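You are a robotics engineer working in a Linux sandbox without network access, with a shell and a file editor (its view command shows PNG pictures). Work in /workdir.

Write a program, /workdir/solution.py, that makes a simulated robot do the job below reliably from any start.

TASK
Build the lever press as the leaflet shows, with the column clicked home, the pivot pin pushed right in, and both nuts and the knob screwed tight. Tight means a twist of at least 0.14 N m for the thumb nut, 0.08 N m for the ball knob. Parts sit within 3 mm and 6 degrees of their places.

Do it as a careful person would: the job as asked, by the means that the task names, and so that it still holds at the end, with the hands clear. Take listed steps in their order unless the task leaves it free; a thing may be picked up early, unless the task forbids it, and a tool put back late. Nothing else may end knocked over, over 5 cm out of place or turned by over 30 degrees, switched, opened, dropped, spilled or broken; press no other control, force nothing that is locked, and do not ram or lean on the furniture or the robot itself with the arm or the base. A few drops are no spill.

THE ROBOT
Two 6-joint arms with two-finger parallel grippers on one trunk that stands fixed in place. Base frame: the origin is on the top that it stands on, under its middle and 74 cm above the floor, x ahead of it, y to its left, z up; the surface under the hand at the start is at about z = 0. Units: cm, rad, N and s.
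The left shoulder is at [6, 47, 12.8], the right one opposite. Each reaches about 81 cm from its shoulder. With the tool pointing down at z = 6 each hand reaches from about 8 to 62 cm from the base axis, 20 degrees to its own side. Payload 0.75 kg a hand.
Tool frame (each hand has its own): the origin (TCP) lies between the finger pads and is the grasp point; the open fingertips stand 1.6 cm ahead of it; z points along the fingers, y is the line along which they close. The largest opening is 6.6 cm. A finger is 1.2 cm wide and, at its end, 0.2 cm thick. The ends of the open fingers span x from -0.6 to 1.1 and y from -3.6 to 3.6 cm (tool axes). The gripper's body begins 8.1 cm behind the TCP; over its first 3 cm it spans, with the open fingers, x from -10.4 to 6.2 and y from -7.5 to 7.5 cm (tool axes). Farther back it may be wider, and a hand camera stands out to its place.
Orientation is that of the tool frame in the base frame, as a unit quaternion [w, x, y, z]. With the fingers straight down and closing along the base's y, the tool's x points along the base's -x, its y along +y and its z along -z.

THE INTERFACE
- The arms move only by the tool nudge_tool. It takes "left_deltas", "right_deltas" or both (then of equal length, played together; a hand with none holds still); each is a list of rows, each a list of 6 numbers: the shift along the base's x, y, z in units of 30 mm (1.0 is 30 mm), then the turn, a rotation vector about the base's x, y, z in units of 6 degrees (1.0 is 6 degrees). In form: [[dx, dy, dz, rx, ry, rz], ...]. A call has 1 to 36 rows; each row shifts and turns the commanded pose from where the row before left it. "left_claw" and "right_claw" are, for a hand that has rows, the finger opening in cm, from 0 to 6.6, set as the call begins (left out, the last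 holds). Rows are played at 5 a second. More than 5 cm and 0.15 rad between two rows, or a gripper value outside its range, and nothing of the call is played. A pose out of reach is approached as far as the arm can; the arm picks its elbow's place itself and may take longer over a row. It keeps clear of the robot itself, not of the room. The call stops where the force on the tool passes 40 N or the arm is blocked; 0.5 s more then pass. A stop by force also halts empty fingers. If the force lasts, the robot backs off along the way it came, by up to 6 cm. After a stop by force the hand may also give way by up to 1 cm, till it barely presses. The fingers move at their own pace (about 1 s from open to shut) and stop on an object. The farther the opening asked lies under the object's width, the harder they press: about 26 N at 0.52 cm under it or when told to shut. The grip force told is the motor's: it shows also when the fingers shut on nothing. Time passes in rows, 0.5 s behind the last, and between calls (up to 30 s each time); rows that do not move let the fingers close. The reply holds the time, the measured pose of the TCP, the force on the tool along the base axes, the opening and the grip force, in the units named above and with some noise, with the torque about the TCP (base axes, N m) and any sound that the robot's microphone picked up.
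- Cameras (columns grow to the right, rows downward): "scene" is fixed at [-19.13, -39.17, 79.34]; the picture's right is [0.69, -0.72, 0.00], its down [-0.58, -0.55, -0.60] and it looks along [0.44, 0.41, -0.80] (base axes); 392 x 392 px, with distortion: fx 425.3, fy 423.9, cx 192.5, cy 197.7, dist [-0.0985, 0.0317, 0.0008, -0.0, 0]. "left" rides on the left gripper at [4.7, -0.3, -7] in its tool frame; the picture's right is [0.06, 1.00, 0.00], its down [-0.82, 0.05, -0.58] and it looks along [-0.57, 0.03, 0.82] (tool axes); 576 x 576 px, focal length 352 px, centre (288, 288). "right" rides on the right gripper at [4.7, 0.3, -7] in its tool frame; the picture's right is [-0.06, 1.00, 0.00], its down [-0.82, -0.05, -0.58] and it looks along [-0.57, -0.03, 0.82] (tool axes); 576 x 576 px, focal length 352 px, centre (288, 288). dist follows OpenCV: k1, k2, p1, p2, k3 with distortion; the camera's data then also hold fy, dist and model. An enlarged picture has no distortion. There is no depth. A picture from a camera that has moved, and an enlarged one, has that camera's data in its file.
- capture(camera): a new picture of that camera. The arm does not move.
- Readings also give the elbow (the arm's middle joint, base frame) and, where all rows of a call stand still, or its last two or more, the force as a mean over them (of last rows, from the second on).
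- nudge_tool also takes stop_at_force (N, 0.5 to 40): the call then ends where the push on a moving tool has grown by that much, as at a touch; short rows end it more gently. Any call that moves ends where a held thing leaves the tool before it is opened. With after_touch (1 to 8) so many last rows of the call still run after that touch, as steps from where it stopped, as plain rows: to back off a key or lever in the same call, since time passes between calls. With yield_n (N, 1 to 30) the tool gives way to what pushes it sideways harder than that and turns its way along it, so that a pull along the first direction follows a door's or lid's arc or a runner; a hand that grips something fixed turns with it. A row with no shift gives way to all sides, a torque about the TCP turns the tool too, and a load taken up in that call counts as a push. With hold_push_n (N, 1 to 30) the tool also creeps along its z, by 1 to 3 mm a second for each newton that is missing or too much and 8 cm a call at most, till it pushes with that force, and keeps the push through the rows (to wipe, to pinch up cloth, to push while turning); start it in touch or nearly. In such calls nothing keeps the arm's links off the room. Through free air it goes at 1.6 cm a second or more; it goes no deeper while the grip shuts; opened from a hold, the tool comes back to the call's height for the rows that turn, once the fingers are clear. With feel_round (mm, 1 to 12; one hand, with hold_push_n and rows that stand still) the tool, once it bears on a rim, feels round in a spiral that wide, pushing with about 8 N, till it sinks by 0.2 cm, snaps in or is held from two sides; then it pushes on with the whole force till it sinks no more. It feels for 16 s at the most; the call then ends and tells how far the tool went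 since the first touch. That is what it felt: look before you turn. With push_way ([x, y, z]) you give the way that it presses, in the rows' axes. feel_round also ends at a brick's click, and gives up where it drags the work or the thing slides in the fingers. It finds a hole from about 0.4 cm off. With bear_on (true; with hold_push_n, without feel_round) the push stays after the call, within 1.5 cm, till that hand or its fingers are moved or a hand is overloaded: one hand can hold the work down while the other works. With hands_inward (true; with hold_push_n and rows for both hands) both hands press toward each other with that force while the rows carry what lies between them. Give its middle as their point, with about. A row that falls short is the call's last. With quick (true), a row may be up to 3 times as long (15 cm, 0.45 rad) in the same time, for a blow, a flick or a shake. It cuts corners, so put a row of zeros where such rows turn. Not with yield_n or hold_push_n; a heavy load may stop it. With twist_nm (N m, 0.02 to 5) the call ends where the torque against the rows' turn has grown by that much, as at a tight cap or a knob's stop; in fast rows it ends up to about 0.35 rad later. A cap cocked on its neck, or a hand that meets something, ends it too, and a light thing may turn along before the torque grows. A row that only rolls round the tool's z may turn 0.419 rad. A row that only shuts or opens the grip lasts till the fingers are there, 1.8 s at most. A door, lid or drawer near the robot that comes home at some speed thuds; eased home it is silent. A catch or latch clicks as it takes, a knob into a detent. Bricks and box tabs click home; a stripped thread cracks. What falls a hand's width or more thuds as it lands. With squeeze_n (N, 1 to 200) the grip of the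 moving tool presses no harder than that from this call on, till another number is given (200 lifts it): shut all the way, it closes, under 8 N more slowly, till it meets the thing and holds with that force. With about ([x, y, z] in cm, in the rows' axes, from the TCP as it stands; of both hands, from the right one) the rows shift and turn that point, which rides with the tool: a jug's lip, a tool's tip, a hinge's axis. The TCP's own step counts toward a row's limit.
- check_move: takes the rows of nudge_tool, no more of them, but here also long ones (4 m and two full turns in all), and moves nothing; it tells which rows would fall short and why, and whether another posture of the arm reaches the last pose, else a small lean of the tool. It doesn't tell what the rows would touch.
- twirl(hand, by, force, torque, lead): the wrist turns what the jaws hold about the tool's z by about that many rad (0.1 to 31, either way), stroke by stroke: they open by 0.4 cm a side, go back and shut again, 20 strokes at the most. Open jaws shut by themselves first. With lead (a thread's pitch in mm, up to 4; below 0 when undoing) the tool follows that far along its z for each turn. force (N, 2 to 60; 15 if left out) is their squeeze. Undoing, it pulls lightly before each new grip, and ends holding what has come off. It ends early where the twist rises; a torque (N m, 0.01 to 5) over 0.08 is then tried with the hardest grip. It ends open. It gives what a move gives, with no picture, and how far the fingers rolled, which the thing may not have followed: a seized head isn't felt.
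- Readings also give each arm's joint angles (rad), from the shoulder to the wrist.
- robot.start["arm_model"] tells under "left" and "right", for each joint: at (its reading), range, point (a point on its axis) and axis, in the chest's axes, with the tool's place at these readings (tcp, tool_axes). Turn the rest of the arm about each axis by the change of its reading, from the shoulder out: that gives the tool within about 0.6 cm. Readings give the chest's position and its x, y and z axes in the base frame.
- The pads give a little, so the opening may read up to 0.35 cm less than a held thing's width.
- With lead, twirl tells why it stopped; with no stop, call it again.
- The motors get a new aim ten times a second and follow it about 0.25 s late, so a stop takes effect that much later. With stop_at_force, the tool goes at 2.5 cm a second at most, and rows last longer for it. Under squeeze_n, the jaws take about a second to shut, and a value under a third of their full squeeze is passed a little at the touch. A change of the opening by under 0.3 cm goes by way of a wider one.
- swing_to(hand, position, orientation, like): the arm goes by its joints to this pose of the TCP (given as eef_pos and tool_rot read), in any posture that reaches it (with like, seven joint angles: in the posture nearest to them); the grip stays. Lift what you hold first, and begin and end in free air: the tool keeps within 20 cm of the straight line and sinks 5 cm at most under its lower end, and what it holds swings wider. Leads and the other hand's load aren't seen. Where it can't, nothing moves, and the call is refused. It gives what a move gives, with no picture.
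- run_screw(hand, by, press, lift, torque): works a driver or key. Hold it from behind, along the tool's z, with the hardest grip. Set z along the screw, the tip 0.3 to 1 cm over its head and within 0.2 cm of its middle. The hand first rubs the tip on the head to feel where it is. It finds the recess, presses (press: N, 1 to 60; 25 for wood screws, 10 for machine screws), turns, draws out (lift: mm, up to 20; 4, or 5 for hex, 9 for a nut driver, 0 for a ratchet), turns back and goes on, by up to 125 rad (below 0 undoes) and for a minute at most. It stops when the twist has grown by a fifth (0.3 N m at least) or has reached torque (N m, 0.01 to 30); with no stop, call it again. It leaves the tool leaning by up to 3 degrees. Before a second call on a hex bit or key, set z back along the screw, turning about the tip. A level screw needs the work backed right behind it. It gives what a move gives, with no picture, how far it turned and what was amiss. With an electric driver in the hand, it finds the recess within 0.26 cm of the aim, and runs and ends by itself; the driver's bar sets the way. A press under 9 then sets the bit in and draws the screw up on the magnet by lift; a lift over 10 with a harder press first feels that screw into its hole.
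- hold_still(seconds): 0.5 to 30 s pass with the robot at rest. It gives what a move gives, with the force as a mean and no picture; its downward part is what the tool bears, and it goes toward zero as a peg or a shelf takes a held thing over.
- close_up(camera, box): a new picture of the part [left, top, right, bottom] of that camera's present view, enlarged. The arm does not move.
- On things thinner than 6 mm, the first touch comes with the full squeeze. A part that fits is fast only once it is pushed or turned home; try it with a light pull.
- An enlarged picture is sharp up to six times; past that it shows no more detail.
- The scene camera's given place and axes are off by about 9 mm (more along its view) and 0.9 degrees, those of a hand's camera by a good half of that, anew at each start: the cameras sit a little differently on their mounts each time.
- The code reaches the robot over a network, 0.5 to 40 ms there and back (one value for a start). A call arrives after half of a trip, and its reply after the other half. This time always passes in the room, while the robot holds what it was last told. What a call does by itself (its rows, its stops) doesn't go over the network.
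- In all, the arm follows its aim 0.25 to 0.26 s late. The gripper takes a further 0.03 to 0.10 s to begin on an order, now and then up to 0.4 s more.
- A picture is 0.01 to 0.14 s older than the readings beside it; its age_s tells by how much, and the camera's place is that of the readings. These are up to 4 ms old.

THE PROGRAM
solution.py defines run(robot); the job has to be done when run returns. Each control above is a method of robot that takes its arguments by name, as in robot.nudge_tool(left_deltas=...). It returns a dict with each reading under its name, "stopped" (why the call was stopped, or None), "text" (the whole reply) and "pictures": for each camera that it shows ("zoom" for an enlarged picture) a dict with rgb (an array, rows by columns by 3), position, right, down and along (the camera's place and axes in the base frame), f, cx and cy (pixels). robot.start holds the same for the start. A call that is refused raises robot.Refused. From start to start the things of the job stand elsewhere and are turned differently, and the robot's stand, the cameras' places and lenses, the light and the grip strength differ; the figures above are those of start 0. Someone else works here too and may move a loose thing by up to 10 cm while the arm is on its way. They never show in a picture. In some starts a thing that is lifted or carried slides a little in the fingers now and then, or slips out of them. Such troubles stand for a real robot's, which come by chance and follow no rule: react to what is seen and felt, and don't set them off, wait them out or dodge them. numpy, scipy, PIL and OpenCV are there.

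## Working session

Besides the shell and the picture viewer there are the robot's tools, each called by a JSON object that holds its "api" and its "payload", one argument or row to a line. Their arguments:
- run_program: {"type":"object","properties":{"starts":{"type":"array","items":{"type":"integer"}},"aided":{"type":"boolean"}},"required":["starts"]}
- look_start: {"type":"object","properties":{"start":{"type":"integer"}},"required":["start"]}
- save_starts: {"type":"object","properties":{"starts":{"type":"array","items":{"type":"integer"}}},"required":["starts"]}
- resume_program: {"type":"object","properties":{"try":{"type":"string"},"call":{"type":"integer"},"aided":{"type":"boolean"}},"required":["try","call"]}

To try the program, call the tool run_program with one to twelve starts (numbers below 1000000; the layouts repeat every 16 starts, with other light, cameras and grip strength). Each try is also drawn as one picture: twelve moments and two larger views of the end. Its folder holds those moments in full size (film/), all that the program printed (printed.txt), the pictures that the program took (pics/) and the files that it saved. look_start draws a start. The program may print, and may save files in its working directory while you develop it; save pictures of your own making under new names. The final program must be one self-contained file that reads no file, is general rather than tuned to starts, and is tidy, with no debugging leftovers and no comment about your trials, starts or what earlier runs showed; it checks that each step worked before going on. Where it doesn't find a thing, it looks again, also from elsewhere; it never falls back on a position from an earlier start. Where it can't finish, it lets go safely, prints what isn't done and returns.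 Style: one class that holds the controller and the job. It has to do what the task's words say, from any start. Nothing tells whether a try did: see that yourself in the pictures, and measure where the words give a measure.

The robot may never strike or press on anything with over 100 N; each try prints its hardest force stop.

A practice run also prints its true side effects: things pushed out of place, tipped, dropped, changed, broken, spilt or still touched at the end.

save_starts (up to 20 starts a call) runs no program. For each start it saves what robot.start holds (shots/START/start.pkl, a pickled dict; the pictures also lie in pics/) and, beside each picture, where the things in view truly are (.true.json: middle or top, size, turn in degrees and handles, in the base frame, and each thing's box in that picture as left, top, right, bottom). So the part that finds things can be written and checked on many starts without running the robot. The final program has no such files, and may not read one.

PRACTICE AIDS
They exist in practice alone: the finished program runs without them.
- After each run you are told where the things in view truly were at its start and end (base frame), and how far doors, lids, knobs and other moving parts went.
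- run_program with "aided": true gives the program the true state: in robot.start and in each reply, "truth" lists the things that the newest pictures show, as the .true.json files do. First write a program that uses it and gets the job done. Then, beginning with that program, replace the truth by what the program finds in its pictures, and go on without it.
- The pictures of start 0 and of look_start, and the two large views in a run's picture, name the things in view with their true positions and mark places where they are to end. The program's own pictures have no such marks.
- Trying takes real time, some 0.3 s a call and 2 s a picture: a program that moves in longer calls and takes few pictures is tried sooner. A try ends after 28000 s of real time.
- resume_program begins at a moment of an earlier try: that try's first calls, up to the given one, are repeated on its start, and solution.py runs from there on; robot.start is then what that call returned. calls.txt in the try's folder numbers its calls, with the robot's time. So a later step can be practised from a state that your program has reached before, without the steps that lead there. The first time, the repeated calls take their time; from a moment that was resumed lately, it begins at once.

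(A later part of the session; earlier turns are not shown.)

```bash
cd /workdir && cat src/b_kit.py src/c_vision.py
```

```text
# ---------------------------------------------------------------- the kit

def bore(x, y, radius, low, high, chamfer):
    """A round hole with a chamfered mouth."""
    return [lathe(x, y, (low, radius), (high - chamfer, radius)),
            lathe(x, y, (high - chamfer, radius), (high, radius + chamfer))]


def pocket(x, a, b, low, high, chamfer):
    """A rectangular hole with a chamfered mouth."""
    return [square(x, 0, (low, a, b), (high - chamfer, a, b)),
            square(x, 0, (high - chamfer, a, b), (high, a + chamfer, b + chamfer))]


def pin_hole(x, z, half):
    """A hole along y, chamfered at both ends."""
    return [crosswise(x, z, (0.1 - half, 0.415), (half - 0.1, 0.415)),
            *(crosswise(x, z, (s * (half - 0.1), 0.415), (s * half, 0.515)) for s in (-1, 1))]


SHAPES = {
    "base": make_shape(
        [block(0, 0, 9.5, 4.8, 0, 1.2, 0.15), block(-6, 0, 2.2, 2.2, 1.05, 3.8, 0.13), block(6.45, 0, 0.8, 3.6, 1.1, 2.6, 0.1),
         *(lathe(0.5, y, (1.2, 0.29), (3.6, 0.29), (3.7, 0.2)) for y in (-3.2, 3.2))],
        pocket(-6, 1.23, 1.23, 1.2, 3.8, 0.15) + pocket(6.45, 0.28, 2.84, 1.2, 2.6, 0.12), 0.25),
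    "plate": make_shape([block(0, 0, 2, 4.4, 0, 1)],
                        pocket(0, 1.13, 1.83, 0, 1, 0.1) + bore(0, -3.2, 0.34, 0, 1, 0.1) + bore(0, 3.2, 0.34, 0, 1, 0.1)),
    "nut": make_shape([lathe(0, 0, (0.4, 1.1), (1.3, 1.1), (1.4, 1.06)), lathe(0, 0, (0, 0.7), (0.4, 0.7))],
                      bore(0, 0, 0.34, 0, 1.4, 0.08)),
    "nest": make_shape([square(0, 0, (0, 1.04, 1.74), (0.06, 1.1, 1.8), (2.33, 1.1, 1.8))],
                       pocket(0, 0.34, 1.35, 1.2, 2.33, 0.06)),
    "guard": make_shape([square(0, 0, (0, 0.24, 2.8), (5.6, 0.24, 2.8), (6, 0.24, 2.4))]),
    "column": make_shape([square(0, 0, (0, 1.15, 1.15), (0.05, 1.2, 1.2), (9, 1.2, 1.2)),
                          square(0, 0, (9, 0.8, 0.8), (11.08, 0.8, 0.8), (11.23, 0.66, 0.66))]),
    "head": make_shape(
        [block(3.25, 0, 5.05, 1.7, 0, 2.4, 0.08), block(2.7, 0, 1.1, 0.635, 2.4, 6.8),
         *(block(2.7, y, 1.1, 0.3825, 2.3, 8.8, 0.1) for y in (-1.0175, 1.0175))],
        [block(0, 0, 0.825, 0.825, 0, 2.4)] + bore(6.5, 0, 0.925, 0, 2.4, 0.12) + pin_hole(2.7, 7.6, 1.4), 0.2),
    "bush": make_shape([lathe(0, 0, (0, 0.83), (0.07, 0.9), (2.4, 0.9)), lathe(0, 0, (2.4, 1.3), (3.2, 1.3)),
                        lathe(0, 0, (3.2, 0.645), (3.7, 0.645))], bore(0, 0, 0.54, 0, 3.7, 0.08)),
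    "spring": make_shape([lathe(0, 0, (0, 1), (2.2, 1))], [lathe(0, 0, (0, 0.77), (2.2, 0.77))]),
    "ram": make_shape([lathe(0, 0, (0, 0.4), (0.1, 0.5), (8.6, 0.5)), lathe(0, 0, (8.6, 1.1), (9.6, 1.1))]),
    "lever": make_shape(
        [slab([(-2.2, 0), (-1.23, 0), (-1.13, 0.4), (-1.13, 2), (-2.2, 2)], 0.6), block(0, 0, 1.13, 0.6, 0.4, 2),
         slab([(1.13, 0.4), (1.23, 0), (5.3, 0), (10.8, 1.1), (10.8, 2), (1.13, 2)], 0.6),
         lathe(9.95, 0, (2, 0.39), (3.1, 0.39), (3.2, 0.3))], pin_hole(0, 1.2, 0.6)),
    "pin": make_shape([lathe(0, 0, (-1.8, 1), (0, 1), sides=6)[:, [0, 2, 1]],
                       crosswise(0, 0, (0, 0.4), (2.88, 0.4), (3.1, 0.25))]),
    "knob": make_shape([lathe(0, 0, *((1.22 + 1.5 * np.sin(a), 1.5 * np.cos(a)) for a in np.linspace(-0.95, 1.45, 9)), sides=16)],
                       ball=(1.22 * Z, 1.5)),
    "holder": make_shape([block(-2.6, 0, 2.2, 3.6, 0, 3), block(2.2, 0, 2.6, 3.6, 0, 1.58)],
                         [lathe(-2.6, 0, (0.4, 0.65), (3, 0.65)), block(2.6, 0, 0.4, 2.97, 0.4, 1.58)], 0.25),
    "leaflet": make_shape([slab([(-9.65, 0.2), (4.5, 26.5), (4.8, 26.35), (-9.35, 0.05)], 21)], spacing=0.5),
}


def grip(point, across, width, tilt=0):
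    """Where the pads meet a part, the line along which they close (None for any), and the tool's best tilt."""
    return Bag(point=np.array(point, float), across=across, width=width, tilt=tilt * DEG)


def kind(colour, turns, grips=(), host=None, places=(), depth=0.0, way=-Z, camera=None, rests=(-Z,)):
    """A part: its turns of symmetry (0 if round), its places on its host, how deep and which way it goes in,
    the side of the host from which that is best watched, and the directions in which it can lie on the table."""
    return Bag(colour=colour, turns=turns, grips=grips, host=host, places=[frame(p) for p in places],
               depth=depth, way=way, camera=camera, rests=rests)


KINDS = {
    "base": kind("green", 1, [grip((-6, 0, 2.3), X, 4.4)]),
    "plate": kind("dark", 2, [grip((0, 0, 0.8), X, 4)], "base", [(0.5, 0, 1.2)], 2.5),
    "nut": kind("steel", 0, [grip((0, 0, 1), None, 2.2)], "plate", [(0, -3.2, 1), (0, 3.2, 1)], 1.5),
    "nest": kind("yellow", 2, [grip((0, 0, 1.95), X, 2.2)], "plate", [(0, 0, 0)], 1.0),
    "guard": kind("yellow", 2, [grip((0, 0, 5), X, 0.5)], "base", [(6.45, 0, 1.2)], 1.4),
    "column": kind("steel", 4, [grip((0, 0, 9.8), X, 1.6)], "base", [(-6, 0, 1.2)], 2.6, camera=-X),
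    "head": kind("green", 1, [grip((2.7, 0, 7.4), Y, 2.8)], "column", [(0, 0, 9)], 2.25, camera=-X),
    "bush": kind("yellow", 0, [grip((0, 0, 3.1), None, 2.6)], "head", [(6.5, 0, 0)], 2.4, camera=X),
    "spring": kind("blue", 0, [grip((0, 0, 1.4), None, 2)], "bush", [(0, 0, 3.2)], 0.5, camera=X),
    "ram": kind("steel", 0, [grip((0, 0, 9.2), None, 2.2)], "bush", [(0, 0, -3.2)], 8.6, camera=X),
    "lever": kind("red", 1, [grip((3.8, 0, 1.2), Y, 1.2)], "head", [(2.7, 0, 6.4)], 2.0, camera=-X),
    "pin": kind("steel", 1, [grip((0, -1.1, 0.05), X, 2, 15)], "head", [(2.7, -1.4, 7.6)], 3.1, way=Y, camera=-Y),
    "knob": kind("dark", 0, [grip((0, 0, 1.3), None, 3)], "lever", [(9.95, 0, 2)], 1.2, camera=X),
    "holder": kind("wood", 1),
    "leaflet": kind("steel", 1),
}
IN_HOLDER = {"ram": frame((-2.6, 0, 0.4)), "guard": frame((2.6, 0, 0.4))}


def resting(shape, down, yaw, place):
    """The pose of a shape that lies on the table with its middle over that place."""
    axes = rot(Z * yaw) @ (rot(X * PI) if down[2] > 0.99 else rot(swing(down, -Z)))
    return frame([*(place[:2] - (axes @ shape.middle)[:2]), -(shape.corners @ axes[2]).min()], axes)


# ---------------------------------------------------------------- fitting models to pictures

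def prepare(picture):
    """A picture with the brightness and colour channels in which edges are sought."""
    rgb = np.asarray(picture["rgb"])[..., :3]
    red, green, blue = np.moveaxis(np.log(rgb.astype(np.float32) + 20), 2, 0)
    channels = np.dstack([0.3 * red + 0.5 * green + 0.2 * blue, 0.8 * (red - green), 0.3 * (red + green) - 0.6 * blue])
    return Bag(rgb=rgb, f=picture["f"], centre=np.array([picture["cx"], picture["cy"]]) - 0.5,
               size=np.array(rgb.shape[1::-1]), channels=channels, blurred={})


def blurred(view, sigma):
    if sigma not in view.blurred:
        view.blurred[sigma] = cv2.GaussianBlur(view.channels, (0, 0), sigma)
    return view.blurred[sigma]


def project(view, points):
    return view.centre + view.f * points[..., :2] / np.maximum(points[..., 2:], 0.1)


def rays(view, pixels):
    flat = (np.asarray(pixels, float) - view.centre) / view.f
    return np.concatenate([flat, np.ones_like(flat[..., :1])], -1)


def sample(image, pixels):
    pixels = np.asarray(pixels, np.float32)
    return cv2.remap(image, pixels[..., 0], pixels[..., 1], cv2.INTER_LINEAR, borderMode=cv2.BORDER_REPLICATE)


def screened(points, screens):
    """Which points (camera frame) lie behind one of the screens, each a shape with its pose."""
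    result = np.zeros(len(points), bool)
    ways = unit(points)
    for shape, pose in screens:
        middle = carry(pose, shape.middle)
        near = ~result & (norm(np.cross(ways, middle), axis=1) < shape.radius)
        if near.any():
            back = inv(pose)
            result[near] = hides(shape, carry(back, points[near]), back[:3, 3])
    return result


def outline(view, shape, pose, screens=(), most=500):
    """The model's edge points that show in the picture, with their directions and weights."""
    eye = inv(pose)[:3, 3]
    if shape.ball:
        middle, radius = shape.ball
        way, distance = unit(eye - middle), norm(eye - middle)
        ring = lathe(0, 0, (0, 1), sides=72) @ rot(swing(Z, way)).T
        points = middle + way * radius ** 2 / distance + ring * radius * np.sqrt(max(1 - (radius / distance) ** 2, 0.01))
        along, weight, rim = np.cross(way, ring), np.full(72, radius * PI / 36), np.ones(72, bool)
        keep = points[:, 2] > 0
    else:
        edges = shape.edges
        rim = ((eye - edges[:, :3]) * edges[:, 6:9]).sum(1) * ((eye - edges[:, :3]) * edges[:, 9:12]).sum(1) < 0
        points, along, weight = edges[:, :3], edges[:, 3:6], np.where(rim, 1, edges[:, 15]) * edges[:, 16]
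        keep = weight > 0
        screens = [(shape, pose), *screens]
    seen = carry(pose, points)
    pixels = project(view, seen)
    keep = np.flatnonzero(keep & (seen[:, 2] > 1) & ((pixels > 3) & (pixels < view.size - 4)).all(1))
    stride = len(keep) // (2 * most) + 1
    keep = keep[::stride]
    keep = keep[~screened(seen[keep], screens)]
    slant = norm(np.cross(unit(points[keep] - eye), along[keep]), axis=1)
    return Bag(points=points[keep], along=along[keep], weight=weight[keep] * slant * stride, rim=rim[keep])


def trace(view, line, pose):
    """Pixels and normals of an outline, and how a twist of the model moves it along the normals."""
    points, along = carry(pose, line.points), line.along @ pose[:3, :3].T
    flat = points[:, :2] / points[:, 2:]
    normals = unit(along[:, :2] - flat * along[:, 2:])[:, ::-1] * [1, -1]
    shift = np.column_stack([normals, -(normals * flat).sum(1)]) * view.f / points[:, 2:] @ pose[:3, :3]
    return project(view, points), normals, np.hstack([shift, np.cross(line.points, shift)])


def saturate(contrast):
    return contrast ** 2 / (contrast ** 2 + 0.035 ** 2) * (0.7 + 0.3 * contrast / (contrast + 0.15))


def edge_candidates(view, pixels, normals, reach, sigma):
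    """Offsets and strengths of the best edges along each normal."""
    offsets = np.arange(-reach - 2, reach + 3, dtype=float)
    lines = pixels[:, None] + offsets[:, None] * normals[:, None]
    beside = normals[:, None, ::-1] * [1, -1] * sigma * 1.5
    profile = sum(sample(blurred(view, sigma), lines + k * beside) for k in (-1, 0, 1)) / 3
    slope = norm(profile[:, 2:] - profile[:, :-2], axis=2) * 1.25 * np.hypot(sigma, 1)
    before, here, after = slope[:, :-2], slope[:, 1:-1], slope[:, 2:]
    peak = np.where((here > before) & (here >= after), here, 0)
    place = offsets[2:-2] + np.clip(0.5 * (after - before) / np.maximum(2 * here - before - after, 1e-9), -0.5, 0.5)
    best = np.argsort(-peak, axis=1)[:, :5]
    return np.take_along_axis(place, best, 1), saturate(np.take_along_axis(peak, best, 1))


def edge_maps(view, low, high, shrink):
    """Edge strength in eight directions over a window of the picture, one cell per `shrink` pixels."""
    grid = np.stack(np.meshgrid(np.arange(low[0] - 1, high[0] + 1), np.arange(low[1] - 1, high[1] + 1)), -1) * shrink
    sigma = round(0.3 + 0.45 * shrink, 1)
    patch = sample(blurred(view, sigma), grid)
    gain = 1.25 * np.hypot(sigma, 1) / shrink
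    dx, dy = (patch[1:-1, 2:] - patch[1:-1, :-2]) * gain, (patch[2:, 1:-1] - patch[:-2, 1:-1]) * gain
    xx, xy, yy = (dx * dx).sum(2), (dx * dy).sum(2), (dy * dy).sum(2)
    strength = saturate(np.sqrt(xx + yy))
    maps = []
    for angle in np.arange(8) * PI / 8:
        c, s = np.cos(angle), np.sin(angle)
        maps.append(strength * (((c * c * xx + 2 * c * s * xy + s * s * yy) / (xx + yy + 1e-9)) ** 4 - 0.15))
    return np.array(maps, np.float32)


def slide(view, shape, poses, reach, screens=(), count=3):
    """Slides each pose's outline over the picture by up to `reach` cm and returns the best matches."""
    distance = carry(poses[0], shape.middle)[2]
    scale = view.f / distance
    shrink = max(1, round(max(scale * reach / 24, scale * shape.radius / 70)))
    cells = int(scale * reach / shrink) + 1
    traces = []
    for pose in poses:
        line = outline(view, shape, pose, screens, 130)
        if len(line.points) > 8:
            pixels, normals, _ = trace(view, line, pose)
            bins = np.round(np.arctan2(normals[:, 1], normals[:, 0]) * 8 / PI).astype(int) % 8
            traces.append((pose, np.round(pixels / shrink).astype(int), bins, line.weight / line.weight.sum()))
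    if not traces:
        return []
    every = np.vstack([t[1] for t in traces])
    low = every.min(0) - cells
    maps = edge_maps(view, low, every.max(0) + cells + 1, shrink)
    windows = np.lib.stride_tricks.sliding_window_view(maps, (2 * cells + 1,) * 2, (1, 2))
    found = []
    for pose, pixels, bins, weight in traces:
        corner = pixels - cells - low
        score = np.tensordot(weight.astype(np.float32), windows[bins, corner[:, 1], corner[:, 0]], 1)
        peaks = np.argwhere(score == cv2.dilate(score, np.ones((5, 5))))
        middle = carry(pose, shape.middle)
        for row, column in peaks[np.argsort(-score[tuple(peaks.T)])[:count]]:
            offset = np.array([column - cells, row - cells, 0]) * shrink * middle[2] / view.f
            found.append((score[row, column], frame(offset) @ pose))
    return [pose for _, pose in sorted(found, key=lambda f: -f[0])[:count]]


def snap(view, shape, pose, spread, screens=(), reach=0.3, anchor=None):
    """Pulls a model onto the edges within `reach` cm; `spread` (sigmas or a covariance) ties it to `anchor`."""
    anchor = pose if anchor is None else anchor
    spread = np.asarray(spread, float)
    tie = np.linalg.inv(spread) if spread.ndim == 2 else np.diag(spread ** -2)
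    scale = view.f / max(carry(pose, shape.middle)[2], 3)
    fine = np.hypot(0.6, 0.012 * scale)
    widths = np.geomspace(max(reach * scale / 2, 1.5 * fine), fine, 9)
    for stage in (widths[:3], widths[3:6], widths[6:]):
        line = outline(view, shape, pose, screens)
        if len(line.points) < 8:
            return Bag(pose=pose, information=np.zeros((6, 6)), score=0.0, length=0.0)
        pixels, normals, jacobian = trace(view, line, pose)
        places, strengths = edge_candidates(view, pixels, normals, int(2.5 * stage[0]) + 2, 1.6 if scale > 70 else 0.8)
        base, change = twist_of(inv(anchor) @ pose), np.zeros(6)
        for width in np.repeat(stage, 3):
            odds = strengths * np.exp(-0.5 * ((places - (jacobian @ change)[:, None]) / width) ** 2)
            share = odds * strengths / (odds.sum(1, keepdims=True) + 0.1) * line.weight[:, None] * 2 / (width * fine)
            information = jacobian.T * share.sum(1) @ jacobian
            change = np.linalg.solve(information + tie, jacobian.T @ (share * places).sum(1) - tie @ base)
        pose = pose @ step(change)
    miss = places - (jacobian @ change)[:, None]
    odds = strengths * np.exp(-0.5 * (miss / (1.5 * fine)) ** 2)
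    return Bag(pose=pose, information=information, score=odds.max(1) @ line.weight / line.weight.sum(),
               length=line.weight.sum(), line=line, match=odds.max(1))


def along_ray(pose, point, eye, height):
    """Shifts a pose along the line of sight until one of its points is at that height."""
    way = carry(pose, point) - eye
    return frame(way * ((height - eye[2]) / min(way[2], -0.1) - 1)) @ pose


def silhouettes(view, bodies):
    """A mask of the bodies, which are given in the camera's frame."""
    mask = np.zeros(view.size[::-1], np.uint8)
    for shape, pose in bodies:
        for solid in shape.solids:
            points = carry(pose, solid)
            front, behind = points[points[:, 2] > 1], points[points[:, 2] <= 1]
            if len(front):
                cuts = [front + (point - front) * (front[:, 2:] - 1) / (front[:, 2:] - point[2]) for point in behind]
                cv2.fillConvexPoly(mask, cv2.convexHull(project(view, np.vstack([front, *cuts])).astype(np.int32)), 1)
    return mask


def coloured(values, colour):
    """Which channel values, taken relative to the table's, have that colour."""
    depth, hue = norm(values[..., 1:], axis=-1), np.arctan2(values[..., 2], values[..., 1]) / DEG % 360
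    if colour == "steel":
        return depth < 0.15
    if colour == "dark":
        return (depth < 0.17) & (values[..., 0] < -0.3)
    low, high, least = {"red": (5, 36, 0.2), "wood": (46, 64, 0.18), "yellow": (62, 88, 0.22),
                        "green": (155, 200, 0.1), "blue": (225, 262, 0.17)}[colour]
    return (hue > low) & (hue < high) & (depth > least)


def blobs(view, colour, free):
    """Middles and areas (pixels) of the patches of that colour within a mask; grey things show by their edges."""
    values = blurred(view, 0.8) - view.table
    mask = coloured(values, colour) & free
    if colour in ("steel", "dark"):
        sharp = abs(values[..., 0] - cv2.GaussianBlur(values[..., 0], (0, 0), 2.0))
        edgy = ((cv2.GaussianBlur(sharp, (0, 0), 1.0) > 0.016) & free).astype(np.uint8)
        mask &= cv2.morphologyEx(edgy, cv2.MORPH_CLOSE, np.ones((21, 21))) > 0
    mask = cv2.morphologyEx(mask.astype(np.uint8), cv2.MORPH_CLOSE, np.ones((5, 5)))
    _, _, stats, middles = cv2.connectedComponentsWithStats(mask)
    return middles[1:], stats[1:, cv2.CC_STAT_AREA]
```

```bash
cd /workdir && cat src/d_arm.py src/e_control.py
```

```text
# ---------------------------------------------------------------- the robot's body and kinematics

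UPPER, FORE, HAND, CRANK = np.hypot(30, 5.95), 30.0, 19.99, np.arctan2(5.95, 30)
LOWEST = np.array([-2.9, -1.6, 0.62, -2.8, 0.3, -2.95])
HIGHEST = np.array([2.9, 1.15, 2.9, 2.8, 2.12, 2.95])
MIDDLE = np.array([0.9, 0.1, 1.5, 0, 1.5, 0])
PACE = np.array([0.06, 0.05, 0.07, 0.09, 0.09, 0.11])

FINGERS = [make_shape([np.array([(x, s * y, z) for z, xs, ys in [(1.6, (-0.1, 0.89), (0, 0.18)), (-5, (-2.45, 2.26), (0.644, 2.91))]
                                 for x in xs for y in ys])], spacing=0.2) for s in (-1, 1)]
CARRIAGE = make_shape([block(0.2, 0, 3.2, 1.6, -8.2, -5)], spacing=0.4)
PALM = make_shape([block(0, 0, 2.5, 7.6, -10.5, -8.1), block(4.5, 0, 1.9, 2.2, -12, -6.6),
                   block(-6.8, 0, 5, 3.2, -15, -9.5), block(0, 0, 4, 4, -24, -10)], spacing=0.4)
LINK = make_shape([block(0, 0, 4.5, 4.5, -3, 32)], spacing=0.8)
FOOT = make_shape([lathe(0, 0, (0, 11), (1.2, 11), sides=12), lathe(0, 0, (0, 7.6), (17, 7.6), sides=12),
                   block(-11, 0, 9, 4.5, 0, 5.5)], spacing=0.6)
POST = make_shape([lathe(0, 0, (0, 5.9), (5, 5.9), (13, 4.5), sides=12),
                   np.vstack([lathe(0, 0, (12, 4), sides=8), lathe(-20, 0, (55, 5), sides=8)])], spacing=0.6)
TABLE = make_shape([block(27.5, 0, 44.5, 60, -10, 0)], spacing=10)


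def links(arm, joints):
    """Frames of the upper arm, the forearm and the tool, and the joints' axes."""
    waist = rot(Z * arm.side * joints[0])
    upper = frame(arm.shoulder, waist @ rot(Y * (joints[1] + CRANK)))
    fore = frame(carry(upper, Z * UPPER), waist @ rot(Y * (joints[1] + joints[2])))
    rolled = fore[:3, :3] @ rot(Z * arm.side * joints[3])
    hand = rolled @ rot(Y * joints[4]) @ rot(Z * arm.side * joints[5])
    tool = frame(carry(fore, Z * FORE) + hand[:, 2] * HAND, hand)
    axes = [arm.side * Z, waist[:, 1], waist[:, 1], arm.side * rolled[:, 2], rolled[:, 1], arm.side * hand[:, 2]]
    return upper, fore, tool, np.array(axes)


def forward(arm, joints):
    return links(arm, joints)[2]


def jacobian(arm, joints):
    """The tool's twist, in its own axes, for a turn of each joint."""
    _, fore, tool, axes = links(arm, joints)
    pivots = np.array([arm.shoulder] * 2 + [fore[:3, 3]] + [carry(fore, Z * FORE)] * 3)
    return np.hstack([np.cross(axes, tool[:3, 3] - pivots) @ tool[:3, :3], axes @ tool[:3, :3]]).T


def backward(arm, tool):
    """Joint angles for a tool pose, with the elbow up."""
    wrist = carry(tool, -Z * HAND) - arm.shoulder
    bend = np.arccos(np.clip((wrist @ wrist - UPPER ** 2 - FORE ** 2) / (2 * UPPER * FORE), -1, 1))
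    waist = np.arctan2(wrist[1], wrist[0])
    lean = np.arctan2(norm(wrist[:2]), wrist[2]) - np.arctan2(FORE * np.sin(bend), UPPER + FORE * np.cos(bend))
    hand = (rot(Z * waist) @ rot(Y * (lean + bend))).T @ tool[:3, :3]
    return np.array([arm.side * waist, lean - CRANK, bend + CRANK, arm.side * np.arctan2(hand[1, 2], hand[0, 2]),
                     np.arccos(np.clip(hand[2, 2], -1, 1)), arm.side * np.arctan2(hand[2, 1], -hand[2, 0])])


def stand(arm):
    """How the arm's foot is truly shifted and tilted. The errors are joint offsets, joint gains, shift and tilt."""
    return frame(arm.shoulder + arm.errors[12:15], rot([*arm.errors[15:17], 0])) @ frame(-arm.shoulder)


def true_joints(arm, joints):
    return joints + arm.errors[:6] + arm.errors[6:12] * (joints - MIDDLE)


def tool_at(arm, joints):
    """Where the tool truly is at these joint readings."""
    return stand(arm) @ forward(arm, true_joints(arm, joints))


def joints_for(arm, tool):
    """The joint readings that truly bring the tool to this pose."""
    return (backward(arm, inv(stand(arm)) @ tool) - arm.errors[:6] + arm.errors[6:12] * MIDDLE) / (1 + arm.errors[6:12])


def in_range(joints):
    return bool(np.all((joints > LOWEST) & (joints < HIGHEST)))


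def finger_bodies(tool, opening):
    return [(finger, tool @ frame(Y * side * opening / 2)) for finger, side in zip(FINGERS, (-1, 1))]


def hand_bodies(tool, opening):
    return [*finger_bodies(tool, opening), (PALM, tool),
            *((CARRIAGE, tool @ frame(Y * side * (opening / 2 + 1.6))) for side in (-1, 1))]


def arm_bodies(arm, joints):
    upper, fore, _, _ = links(arm, joints)
    return [*hand_bodies(tool_at(arm, joints), arm.opening), (LINK, fore), (LINK, upper)]


def polar_pose(arm, bearing, reach, height, lean=0, roll=0, bank=0):
    """A tool pose given round the shoulder; the angles are in degrees and the bearing grows toward the other arm."""
    outward = turn(Z * arm.side * bearing * DEG)
    attitude = turn(X * bank * DEG) @ turn(Y * (180 - lean) * DEG) @ turn(Z * arm.side * roll * DEG)
    return frame(arm.shoulder * [1, 1, 0]) @ outward @ frame([reach, 0, height]) @ attitude


def joint_line(start, end, pace=1.0):
    count = int(np.max(abs(end - start) / PACE) / pace) + 1
    return list(np.linspace(start, end, count + 1)[1:])


def straight_line(arm, start, end, stride=1.2):
    """Joint angles along a straight move of the tool, about `stride` cm apart."""
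    change = twist_of(inv(start) @ end)
    count = int(max(norm(change[:3]), 15 * norm(change[3:])) / stride) + 1
    return [joints_for(arm, start @ step(change * (k + 1) / count)) for k in range(count)]


def servo_lead(joints, sense):
    """How far each motor's aim must lie from its joint, against weight and friction, when moving in that sense."""
    reach = UPPER * np.sin(joints[1] + CRANK) + FORE * np.sin(joints[1] + joints[2])
    weight = np.array([0, -0.63 * (reach - 8.5), -7, 0, 0, 0])
    friction = np.array([2, 4 + 0.28 * reach, 2, 2.5, 3, 1.5])
    return (weight + friction * sense) / 1000


# ---------------------------------------------------------------- the controller and the job

PARK = (30, 19, 27, -5)
SURVEY = [(62, 37, 25), (68, 38, 24, -5, -95), (64, 38, 24, 10, 95), (86, 29, 27, 0, -20), (125, 19, 27, -5),
          (95, 19, 27, -5), (65, 19, 27, -5), (42, 35, 26, 5, 15), (14, 36, 26, 5, -15), (0, 19, 27, -5), PARK]


class Setback(Exception):
    """A step did not work out and may be tried again."""


class PressBuilder:
    def __init__(self, robot):
        self.robot = robot
        start = robot.start
        self.arms = [Bag(name=name, side=side, shoulder=np.add(start["arm_model"][name]["point"][1], start["chest position"]),
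                         errors=np.zeros(17), sense=np.zeros(6), bias=np.zeros(6), drag=np.zeros(6), load=None, claw=6.6)
                     for name, side in (("left", -1), ("right", 1))]
        self.read(start)
        for arm in self.arms:
            arm.goal, arm.aim = arm.joints, forward(arm, arm.joints)
            picture = start["pictures"][arm.name]
            axes = rot(rotvec(np.column_stack([picture[key] for key in ("right", "down", "along")])))
            arm.mount = inv(arm.aim) @ frame(picture["position"], axes)
        self.things = [Bag(name=name, kind=entry, shape=SHAPES[name], pose=None, down=-Z, mark=None, host=None, seat=None)
                       for name, entry in KINDS.items() for _ in range(max(len(entry.places), 1))]
        self.named = {thing.name: thing for thing in self.things}
        self.sightings, self.doubt = [], 1.0

    # ------------------------------------------------------------ moving the joints

    def read(self, reply):
        """Takes in the readings; the TCP's place refines the coarser joint angles."""
        self.reply = reply
        for arm in self.arms:
            coarse = np.delete(reply[f"{arm.name}_joint angles"], 2)
            tool = forward(arm, coarse)
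            lever = tool[:3, :3] @ jacobian(arm, coarse)[:3]
            miss = reply[f"{arm.name}_eef_pos"] - tool[:3, 3]
            arm.joints = coarse + lever.T @ np.linalg.solve(lever @ lever.T + 300 * np.eye(3), miss)
            arm.opening = reply[f"{arm.name}_width"]
            arm.tool = tool_at(arm, arm.joints)

    def play(self, arm, orders, **options):
        """Sends the motors' aims as rows."""
        rows = []
        for order in orders:
            aim = forward(arm, order)
            row = np.array([*(aim[:3, 3] - arm.aim[:3, 3]) / 3, *rotvec(aim[:3, :3] @ arm.aim[:3, :3].T) / (6 * DEG)])
            pieces = int(max(norm(row[:3]), norm(row[3:])) / 1.4) + 1
            rows += [(row / pieces).tolist()] * pieces
            arm.aim = aim
        for first in range(0, len(rows), 36):
            self.read(self.robot.nudge_tool(**{f"{arm.name}_deltas": rows[first:first + 36],
                                               f"{arm.name}_claw": float(arm.claw)}, **options))
            if self.reply["stopped"]:
                arm.goal, arm.aim = arm.joints, forward(arm, arm.joints)
                raise Setback(f"the {arm.name} arm was stopped: {self.reply['stopped']}")

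    def drive(self, arm, path, free=True, **options):
        """Follows joint angles, leading each motor by its sag and friction; in free air it learns these."""
        orders, stroke = [], np.zeros(6)
        for joints in path:
            change = joints - arm.goal
            stroke = np.where(stroke * change < 0, change, stroke + change)
            arm.goal, arm.sense = joints, np.clip(arm.sense + change / 0.004, -1, 1)
            orders.append(joints + servo_lead(joints, arm.sense) + arm.bias + arm.drag * arm.sense)
        self.play(arm, orders + orders[-1:], **options)
        if free:
            miss = np.clip(arm.goal - arm.joints, -0.03, 0.03) * (abs(stroke) > 0.009)
            arm.bias = arm.bias + 0.5 * miss
            arm.drag = np.clip(arm.drag + 0.2 * miss * arm.sense, -0.004, 0.008)

    def settle(self, arm, goal, point=(0, 0, 1), within=(0.05, 0.15), tries=8):
        """Brings a point of the tool within (sideways, upright) cm of its goal. The joints stick, so those that
        are off swing away and come in again, and the wrist makes up for those that stay."""
        wanted = joints_for(arm, goal)
        for _ in range(tries):
            miss = carry(goal, point) - carry(arm.tool, point)
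            change = wanted - arm.joints
            if norm(miss[:2]) < within[0] and abs(miss[2]) < within[1] and norm(rotvec(inv(goal) @ arm.tool)) < 0.016:
                return True
            moving = abs(change) > [0.003, 0.007, 0.006, 0, 0, 0.007]
            moving[1] |= abs(miss[2]) >= within[1]
            lever = goal[:3, :3] @ (adjoint(frame(np.negative(point))) @ jacobian(arm, wanted))[:3]
            moving[2] |= abs(lever[2] @ (change * ~moving)) > 0.6 * within[1]
            left = lever[:2] @ (change * ~moving)
            change = change * moving
            change[3:5] += np.linalg.lstsq(lever[:2, 3:5], left, rcond=None)[0]
            moving[3:5] = abs(change[3:5]) * norm(lever[:, 3:5], axis=0) > 0.5 * within[0]
            target = arm.joints + change * moving
            sense = np.where(arm.sense == 0, np.sign(change), np.sign(arm.sense))
            sense[1:3] = 1
            away = target - 0.012 * sense * moving
            arm.goal, arm.sense = arm.joints, arm.sense * moving
            self.drive(arm, [away, away, target])
        return False
```

```bash
cd /workdir && cat dev/t_ctl2.py dev/t_ctl.py dev/tr.py dev/sheet.py dev/sv.py dev/ctl7.py dev/ctl1.py dev/cal1.py; ls runs runs/012* data data/*; cat start0/pics/000_scene.json
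```

```text
import pickle
np.set_printoptions(suppress=True,linewidth=200,formatter={'float':lambda x:'%5.1f'%x})
def run(robot):
    b=PressBuilder(robot);rng=np.random.default_rng(0);log=[]
    for a in b.arms: b.drive(a,joint_line(a.joints,backward(a,polar_pose(a,*PARK))))
    g=polar_pose(a,70,46,18,0,10);q0=backward(a,g);b.drive(a,joint_line(a.goal,q0))
    b.read(robot.swing_to(hand=a.name,position=g[:3,3].tolist(),orientation=np.roll(Rotation.from_matrix(g[:3,:3]).as_quat(),1).tolist()));a.aim=g
    u=np.array([1,0,1,1,-1,1])*.001;s=np.eye(6)[1]*.001;z=np.array([0,0,1,0,-1,0])*.001;r5=np.eye(6)[5]*.001
    M=dict(all15=[-15*u]*2,all40=[-40*u]*2,band=[10*s]*3+[-10*s]*3,dither=[k*u for k in(12,-10,8,-6,4,-2) for _ in(0,1)],ramp=[-20*u]+[-k*2*u for k in range(10,0,-1)],down=[-30*z,-30*z,-15*z],slowdown=[-30*z]+[-k*3*z for k in range(10,0,-1)],roll=[40*r5]*2,wait=[-15*u]*2+[0*u]*15)
    for k,rows in M.items():
        for amp in(0,.008):
            D=[];Q=[];P=[]
            for i in range(12 if amp==0 else 24):
                d=rng.uniform(-amp,amp,6)*[1,0,1,1,1,1];b.play(a,[q0+d+r for r in rows]+[q0+d]*2);D.append(d);Q.append(a.joints-q0);P.append((a.tool-forward(a,q0+d))[:3,3]@rot(Z*q0[0]))
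            E=(np.array(Q)-D)[1:]*1000;print(k.ljust(8),'%.3f'%amp,'mean',E.mean(0),'sd',E.std(0),'pos',np.std(P[1:],0)*100);log.append((k,D,Q))
    pickle.dump(log,open('log.pkl','wb'))
import pickle
np.set_printoptions(precision=2,suppress=True,linewidth=200)
def run(robot):
    b=PressBuilder(robot);rng=np.random.default_rng(0);log=[]
    play=b.drive
    def drive(arm,path,**k):
        q0=arm.joints;play(arm,path,**k);log.append(Bag(q0=q0,path=path,q=arm.joints,sense=arm.sense,tag=b.tag,order=backward(arm,arm.aim)))
    b.drive=drive;b.tag='go'
    for a in b.arms: b.drive(a,joint_line(a.joints,backward(a,polar_pose(a,*PARK))))
    for a in b.arms:
        N=[];D=[]
        for i in range(20):
            g=polar_pose(a,rng.uniform(64,72),rng.uniform(43,48),rng.uniform(16,23),0,rng.uniform(-30,30))
            b.tag='go';b.drive(a,joint_line(a.goal,joints_for(a,frame(Z*2)@g)));b.drive(a,straight_line(a,frame(Z*2)@g,g,.7))
            d=[(a.tool[:3,3]-g[:3,3])]
            n=len(log);b.tag='settle';ok=b.settle(a,g,within=(.03,.12),tries=12);N.append(len(log)-n)
            for dz,st in((.7,.4),(2,.5)):
                b.tag='down';a.goal=a.joints;t=a.tool;g=frame(-Z*dz)@t;b.drive(a,straight_line(a,t,g,st),free=False);d.append(a.tool[:3,3]-g[:3,3])
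            D.append(np.array(d)@rot(Z*a.side*a.joints[0])*10)
        print(N);print(np.mean(D,0).ravel(),np.std(D,0).ravel());print(a.bias*1000,a.drag*1000)
        b.tag='go';b.drive(a,joint_line(a.goal,backward(a,polar_pose(a,*PARK))))
    pickle.dump(log,open('log.pkl','wb'))
# truth helpers; exec'd into a namespace that has the src modules
NAMES={'leaflet':'leaflet','press base':'base','die plate':'plate','thumb nut':'nut','brass nest':'nest','square column':'column','press head':'head','guide bush':'bush','return spring':'spring','steel ram':'ram','finger guard':'guard','wooden holder':'holder','red lever':'lever','pivot pin':'pin','ball knob':'knob'}
def true_pose(t):
    n=NAMES[t['name']];R=rot(Z*t['yaw']*DEG);c=np.array(t['centre'],float)
    if n=='leaflet': return frame([c[0],c[1],0],R@rot(Z*PI/2))
    if n=='pin': c[2]=.866 if c[2]<1 else c[2]
    else: c[2]=SHAPES[n].middle[2]+t['foot_top_z'][0]
    return frame(c-R@SHAPES[n].middle,R)
def all_truth(D):
    T={}
    for d in D:
        for t in d['truth']:
            if t['name'] in NAMES: T[t['name'],tuple(np.round(np.array(t['centre'][:2])/1.)) if 'nut' in t['name'] else 0]=(NAMES[t['name']],true_pose(t))
    return list(T.values())
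def campose(p): return frame(p['position'],rot(rotvec(np.column_stack([p['right'],p['down'],p['along']]))))
def draw(view,shape,pose,screens=(),im=None,k=1,col=(255,0,255)):
    if im is None: im=cv2.resize((255*(view.rgb/255.)**.7).astype(np.uint8),None,fx=k,fy=k,interpolation=cv2.INTER_CUBIC)
    l=outline(view,shape,pose,screens)
    for u in project(view,carry(pose,l.points)): cv2.circle(im,tuple((((u+.5)*k-.5)*16).astype(int).tolist()),16,col,-1,cv2.LINE_AA,4)
    return im
import pickle,numpy as np,cv2,sys
def sheet(ims,path,n=3,s=576):
    ims=[cv2.resize(i,(s,s),interpolation=cv2.INTER_AREA) for i in ims]
    while len(ims)%n: ims.append(np.zeros_like(ims[0]))
    cv2.imwrite(path,np.vstack([np.hstack(ims[i:i+n]) for i in range(0,len(ims),n)])[...,::-1])
def gam(im,g=0.7): return (255*(im/255.)**g).astype(np.uint8)
import glob
def load(s):
    V=[]
    for f in sorted(glob.glob(f'/workdir/data/s{s}/v*.pkl')): V+=pickle.load(open(f,'rb'))
    return V,pickle.load(open(f'/workdir/data/s{s}/truth.pkl','rb'))
def dec(p):
    p=dict(p)
    if p['rgb'].ndim<3: p['rgb']=cv2.imdecode(p['rgb'],1)
    return p
import sys,pickle
for f in 'a_geom b_kit c_vision d_arm'.split(): exec(open(f'/workdir/src/{f}.py').read())
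np.set_printoptions(precision=2,suppress=True,linewidth=200)
SURVEY=[(62,38,24,0,0,0),(68,40,22,0,-100,0),(66,40,22,10,100,0),(88,30,26,5,-20,0),(140,19,27,-5,0,0),(105,19,27,-5,0,0),(70,19,27,-5,0,0),(40,36,25,5,15,0),(10,38,25,5,-15,0),(0,19,27,-5,0,0),(35,19,27,-5,0,0)]
def enc(p):
    p=dict(p);p['rgb']=cv2.imencode('.png',np.asarray(p['rgb']))[1];return p
def run(robot):
    arms=[Bag(name=n,side=s,shoulder=np.array([6,-47*s,12.81]),errors=np.zeros(17)) for n,s in(('left',-1),('right',1))];out=[];st=robot.start
    for a in arms: a.q=np.delete(st[a.name+'_joint angles'],2)
    def go(a,q):
        P=[forward(a,x) for x in [a.q]+joint_line(a.q,q,.6)];a.q=q
        rows=[[*(n[:3,3]-p[:3,3])/3,*rotvec(n[:3,:3]@p[:3,:3].T)/6/DEG] for p,n in zip(P,P[1:])]+[[0]*6]
        for i in range(0,len(rows),36): st=robot.nudge_tool(**{a.name+'_deltas':rows[i:i+36]})
        return st
    for a in arms: go(a,backward(a,polar_pose(a,35,19,27,-5)))
    for a in arms:
        for s in SURVEY:
            st=go(a,backward(a,polar_pose(a,*s)));r=robot.capture(camera=a.name)
            out.append(dict(h=a.name,pic=enc(r['pictures'][a.name]),st={k:v for k,v in st.items() if k not in('pictures','text','truth')},truth=r.get('truth')))
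    pickle.dump(out,open('survey.pkl','wb'))
from ctl6 import *
def play(T,Q):
    res=[]
    for j in range(6):
        hs=np.linspace(0,[6,30,12,8,12,8][j],25)/1000;x=np.full(25,T[0,j]);xs=[]
        for t in T[:,j]: x=np.clip(x,t-hs,t+hs);xs.append(x)
        e=(np.array(xs)-Q[:,j:j+1])[40 if j==1 else 4:];k=e.std(0).argmin();res.append((e.std(0)[k]*1000,hs[k]*1000))
    return np.array(res).T.ravel()
rd=lambda x,s:np.round(np.array(x)/s)*s
def mat(R,s):
    u,_,v=np.linalg.svd(rd(R,s));return u@v
H={'none':lambda R:R}
for s in(.01,.005):
    H[f'quat{s}']=lambda R,s=s:Rotation.from_quat(rd(Rotation.from_matrix(R).as_quat(),s)).as_matrix()
H['rv']=lambda R:rot(rd(rotvec(R),.01));H['mat']=lambda R:mat(R,.01)
for s in(.01,DEG/2,DEG):H[f'eul{s:.3f}']=lambda R,s=s:Rotation.from_euler('xyz',rd(Rotation.from_matrix(R).as_euler('xyz'),s)).as_matrix()
for m in('plain','swing'):
  A=[l for l in L if l[0]==m];Q=np.array([fine(l[3],l[5]) for l in A]);P=[forward(a,l[2]) for l in A]
  for k,f in H.items(): print(m,k.ljust(10),play(np.array([backward(a,frame(p[:3,3],f(p[:3,:3]))) for p in P]),Q))
  for s in(.1,.2):print(m,'pos',s,'  ',play(np.array([backward(a,frame(rd(p[:3,3],s),p[:3,:3])) for p in P]),Q))
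  for s in(.01,DEG/2):print(m,'joint     ',play(np.array([rd(l[2],s) for l in A]),Q))
for j in (3,4):
  q0=L[31][2]
  for m in('plain','wig','wig5','swing'): print(m.ljust(6),*['%3.0f'%((fine(l[3],l[5])-q0)[j]*1000) for l in L if l[0]==m and l[1]==j])
  print('cmd   ',*['%3.0f'%((l[2]-q0)[j]*1000) for l in L if l[0]==m and l[1]==j])
import sys; sys.path.insert(0,'/workdir/dev')
from pm import *
import pickle
from lib0 import ik,fk,SH,SG,Rz,Ry,OFF,Rq
np.set_printoptions(precision=2,suppress=True,linewidth=200)
def scatter(series,path,n=6,s=300):
    ims=[]
    for title,sets in series:
        im=np.full((s,s,3),255,np.uint8);A=np.vstack([np.c_[x,y] for x,y in sets]);lo=np.percentile(A,.5,axis=0);hi=np.percentile(A,99.5,axis=0);m=(hi-lo)*.1+1e-9;lo-=m;hi+=m
        f=lambda p:(int((p[0]-lo[0])/(hi[0]-lo[0])*s),int(s-(p[1]-lo[1])/(hi[1]-lo[1])*s))
        cv2.line(im,f((0,lo[1])),f((0,hi[1])),(200,200,200));cv2.line(im,f((lo[0],0)),f((hi[0],0)),(200,200,200))
        for k,(x,y) in enumerate(sets):
            for p in zip(x,y): cv2.circle(im,f(p),2,[(255,0,0),(0,160,0),(0,0,255),(200,0,200),(0,150,220),(0,0,0)][k%6],-1)
        cv2.putText(im,f'{title} x[{lo[0]:.1f},{hi[0]:.1f}] y[{lo[1]:.2f},{hi[1]:.2f}]',(3,12),0,.4,(0,0,0));cv2.rectangle(im,(0,0),(s-1,s-1),(0,0,0));ims.append(im)
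    while len(ims)%n: ims.append(ims[0]*0)
    cv2.imwrite(path,np.vstack([np.hstack(ims[i:i+n]) for i in range(0,len(ims),n)]))
def jac(h,q):
    p,R=fk(h,q);J=[]
    for e in np.eye(6):
        p1,R1=fk(h,q+1e-5*e);J.append(np.r_[(p1-p)/100,rotvec(R1@R.T)]/1e-5)
    return np.array(J).T
if __name__=='__main__':
    D=[]
    for s in (6,7,11):
        W,mount,O=pickle.load(open(f'/workdir/data/cal{s}.pkl','rb'))
        for h in('left','right'):
            E=[];T=[]
            for o in O:
                if o['h']!=h: continue
                st=o['st'];q=np.delete(st[h+'_joint angles'],2);E.append((ik(h,*o['cmd'])-q)*1000);T.append(-jac(h,q).T@np.r_[st[h+'_wrist_force'],st[h+'_ft_torque']])
            D.append((np.array(E),np.array(T)))
    scatter([(f'j{j}',[(E[:,j],T[:,j]) for E,T in D]) for j in range(6)],'/workdir/tmp/a.png')
import sys; sys.path.insert(0,'/workdir/dev')
from pm import *
from sheet import *
from lib0 import Rq
np.set_printoptions(precision=2,suppress=True,linewidth=200)
S={n:build(n) for n in PAR};FG=build('finger',w=6.3)
for s in (6,7,11):
    V,T=load(s);W=[(NAMES[t['name']],true_pose(t,S)) for t in T if t['name'] in NAMES];mount={};out=[]
    for h in('left','right'):
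        v=[v for v in V if v['name']=='fingers' and v['h']==h][0];st=v['st'];vw=prepare(dec(v['pic']))
        N=[inv(frame(u['st'][h+'_eef_pos'],Rq(u['st'][h+'_tool_rot'])))@campose(u['pic']) for u in V if u['h']==h]
        N=N[0]@step(np.median([twist_of(inv(N[0])@n) for n in N],0));N[:3,:3]=rot(rotvec(N));M0=inv(N)
        A=np.eye(6);A[:3,3:]=np.cross(np.eye(3),N[:3,3]);cov=A@np.diag([.35,.35,.5]+[.006]*3)**2@A.T
        f=max((snap(vw,S['finger'],p,cov,anchor=M0,reach=.5) for p in slide(vw,S['finger'],[M0],1.)),key=lambda f:f.score);mount[h]=(N,inv(f.pose));print(f.score)
    for i,v in enumerate(V):
        if v['name']=='other': continue
        h=v['h'];vw=prepare(dec(v['pic']));C0=campose(v['pic']);C0[:3,:3]=rot(rotvec(C0));C=inv(C0);obs=[]
        vis=[]
        for k,(n,p) in enumerate(W):
            scr=[(S[m],C@q) for m,q in W if q is not p]+[(FG,inv(mount[h][1]))]
            c=carry(C@p,S[n].middle)
            if c[2]<8 or (abs(project(vw,c)-288)>260).any(): continue
            l=outline(vw,S[n],C@p,scr);vis.append((l.weight.sum()/c[2]*352*(.3 if n in('column','ram','pin','nut') else 1),k))
        first=True
        for L,k in sorted(vis)[::-1]:
            if L<25: break
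            n,p=W[k];scr=[(S[m],C@q) for m,q in W if q is not p]+[(FG,inv(mount[h][1]))];P=C@p;c=carry(P,S[n].middle)
            cs=slide(vw,S[n],[P],norm(c)*(.1 if first else .04),scr)
            if not cs: continue
            f=max((snap(vw,S[n],q,[.7,.7,.7,.04,.04,.04],scr) for q in cs),key=lambda f:f.score)
            if f.score<.5: continue
            if v['zoom'] is not None and NAMES.get(v['name'])==n:
                g=snap(prepare(dec(v['zoom'])),S[n],f.pose,[.5,.5,.5,.04,.04,.04],scr,.2)
                if g.score>.5 and g.length>.7*f.length: f=g
            obs.append((k,f.pose,f.information))
            if first: C=turn(swing(unit(c),unit(carry(f.pose,S[n].middle))))@C;first=False
        out.append(dict(h=h,read=C0@inv(mount[h][0]),obs=obs,st=v['st'],cmd=v['cmd']))
    pickle.dump((W,mount,out),open(f'/workdir/data/cal{s}.pkl','wb'));print(s,sum(len(o['obs']) for o in out))
data/cal11.pkl
data/cal6.pkl
data/cal7.pkl
data/calall.pkl
data/v1.pkl
data/v2.pkl

data:
cal11.pkl
cal6.pkl
cal7.pkl
calall.pkl
s11
s6
s7
sv
v1.pkl
v2.pkl

data/s11:
truth.pkl
v0.pkl
v1.pkl
v2.pkl

data/s6:
truth.pkl
v0.pkl
v1.pkl
v2.pkl

data/s7:
truth.pkl
v0.pkl
v1.pkl
v2.pkl

data/sv:
0.pkl
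1.pkl
10.pkl
2.pkl
3.pkl
4.pkl
6.pkl
8.pkl

runs:
002_start0
003_start0
004_start12
005_start11
005_start6
005_start7
006_start7
007_start7
008_start7
009_start0
009_start1
009_start10
009_start2
009_start3
009_start4
009_start6
009_start8
010_start7
011_start7
012_start7

runs/012_start7:
calls.txt
film
film.png
log.pkl
pics
printed.txt
solution.py
{"position": [-19.13, -39.17, 79.34], "right": [0.6893, -0.7244, 0.0], "down": [-0.5792, -0.5511, -0.6006], "along": [0.4351, 0.4141, -0.7995], "f": 425.3, "cx": 192.5, "cy": 197.7, "fy": 423.9, "dist": [-0.0985, 0.0317, 0.0008, -0.0, 0], "model": "radial", "age_s": 0.084}
```

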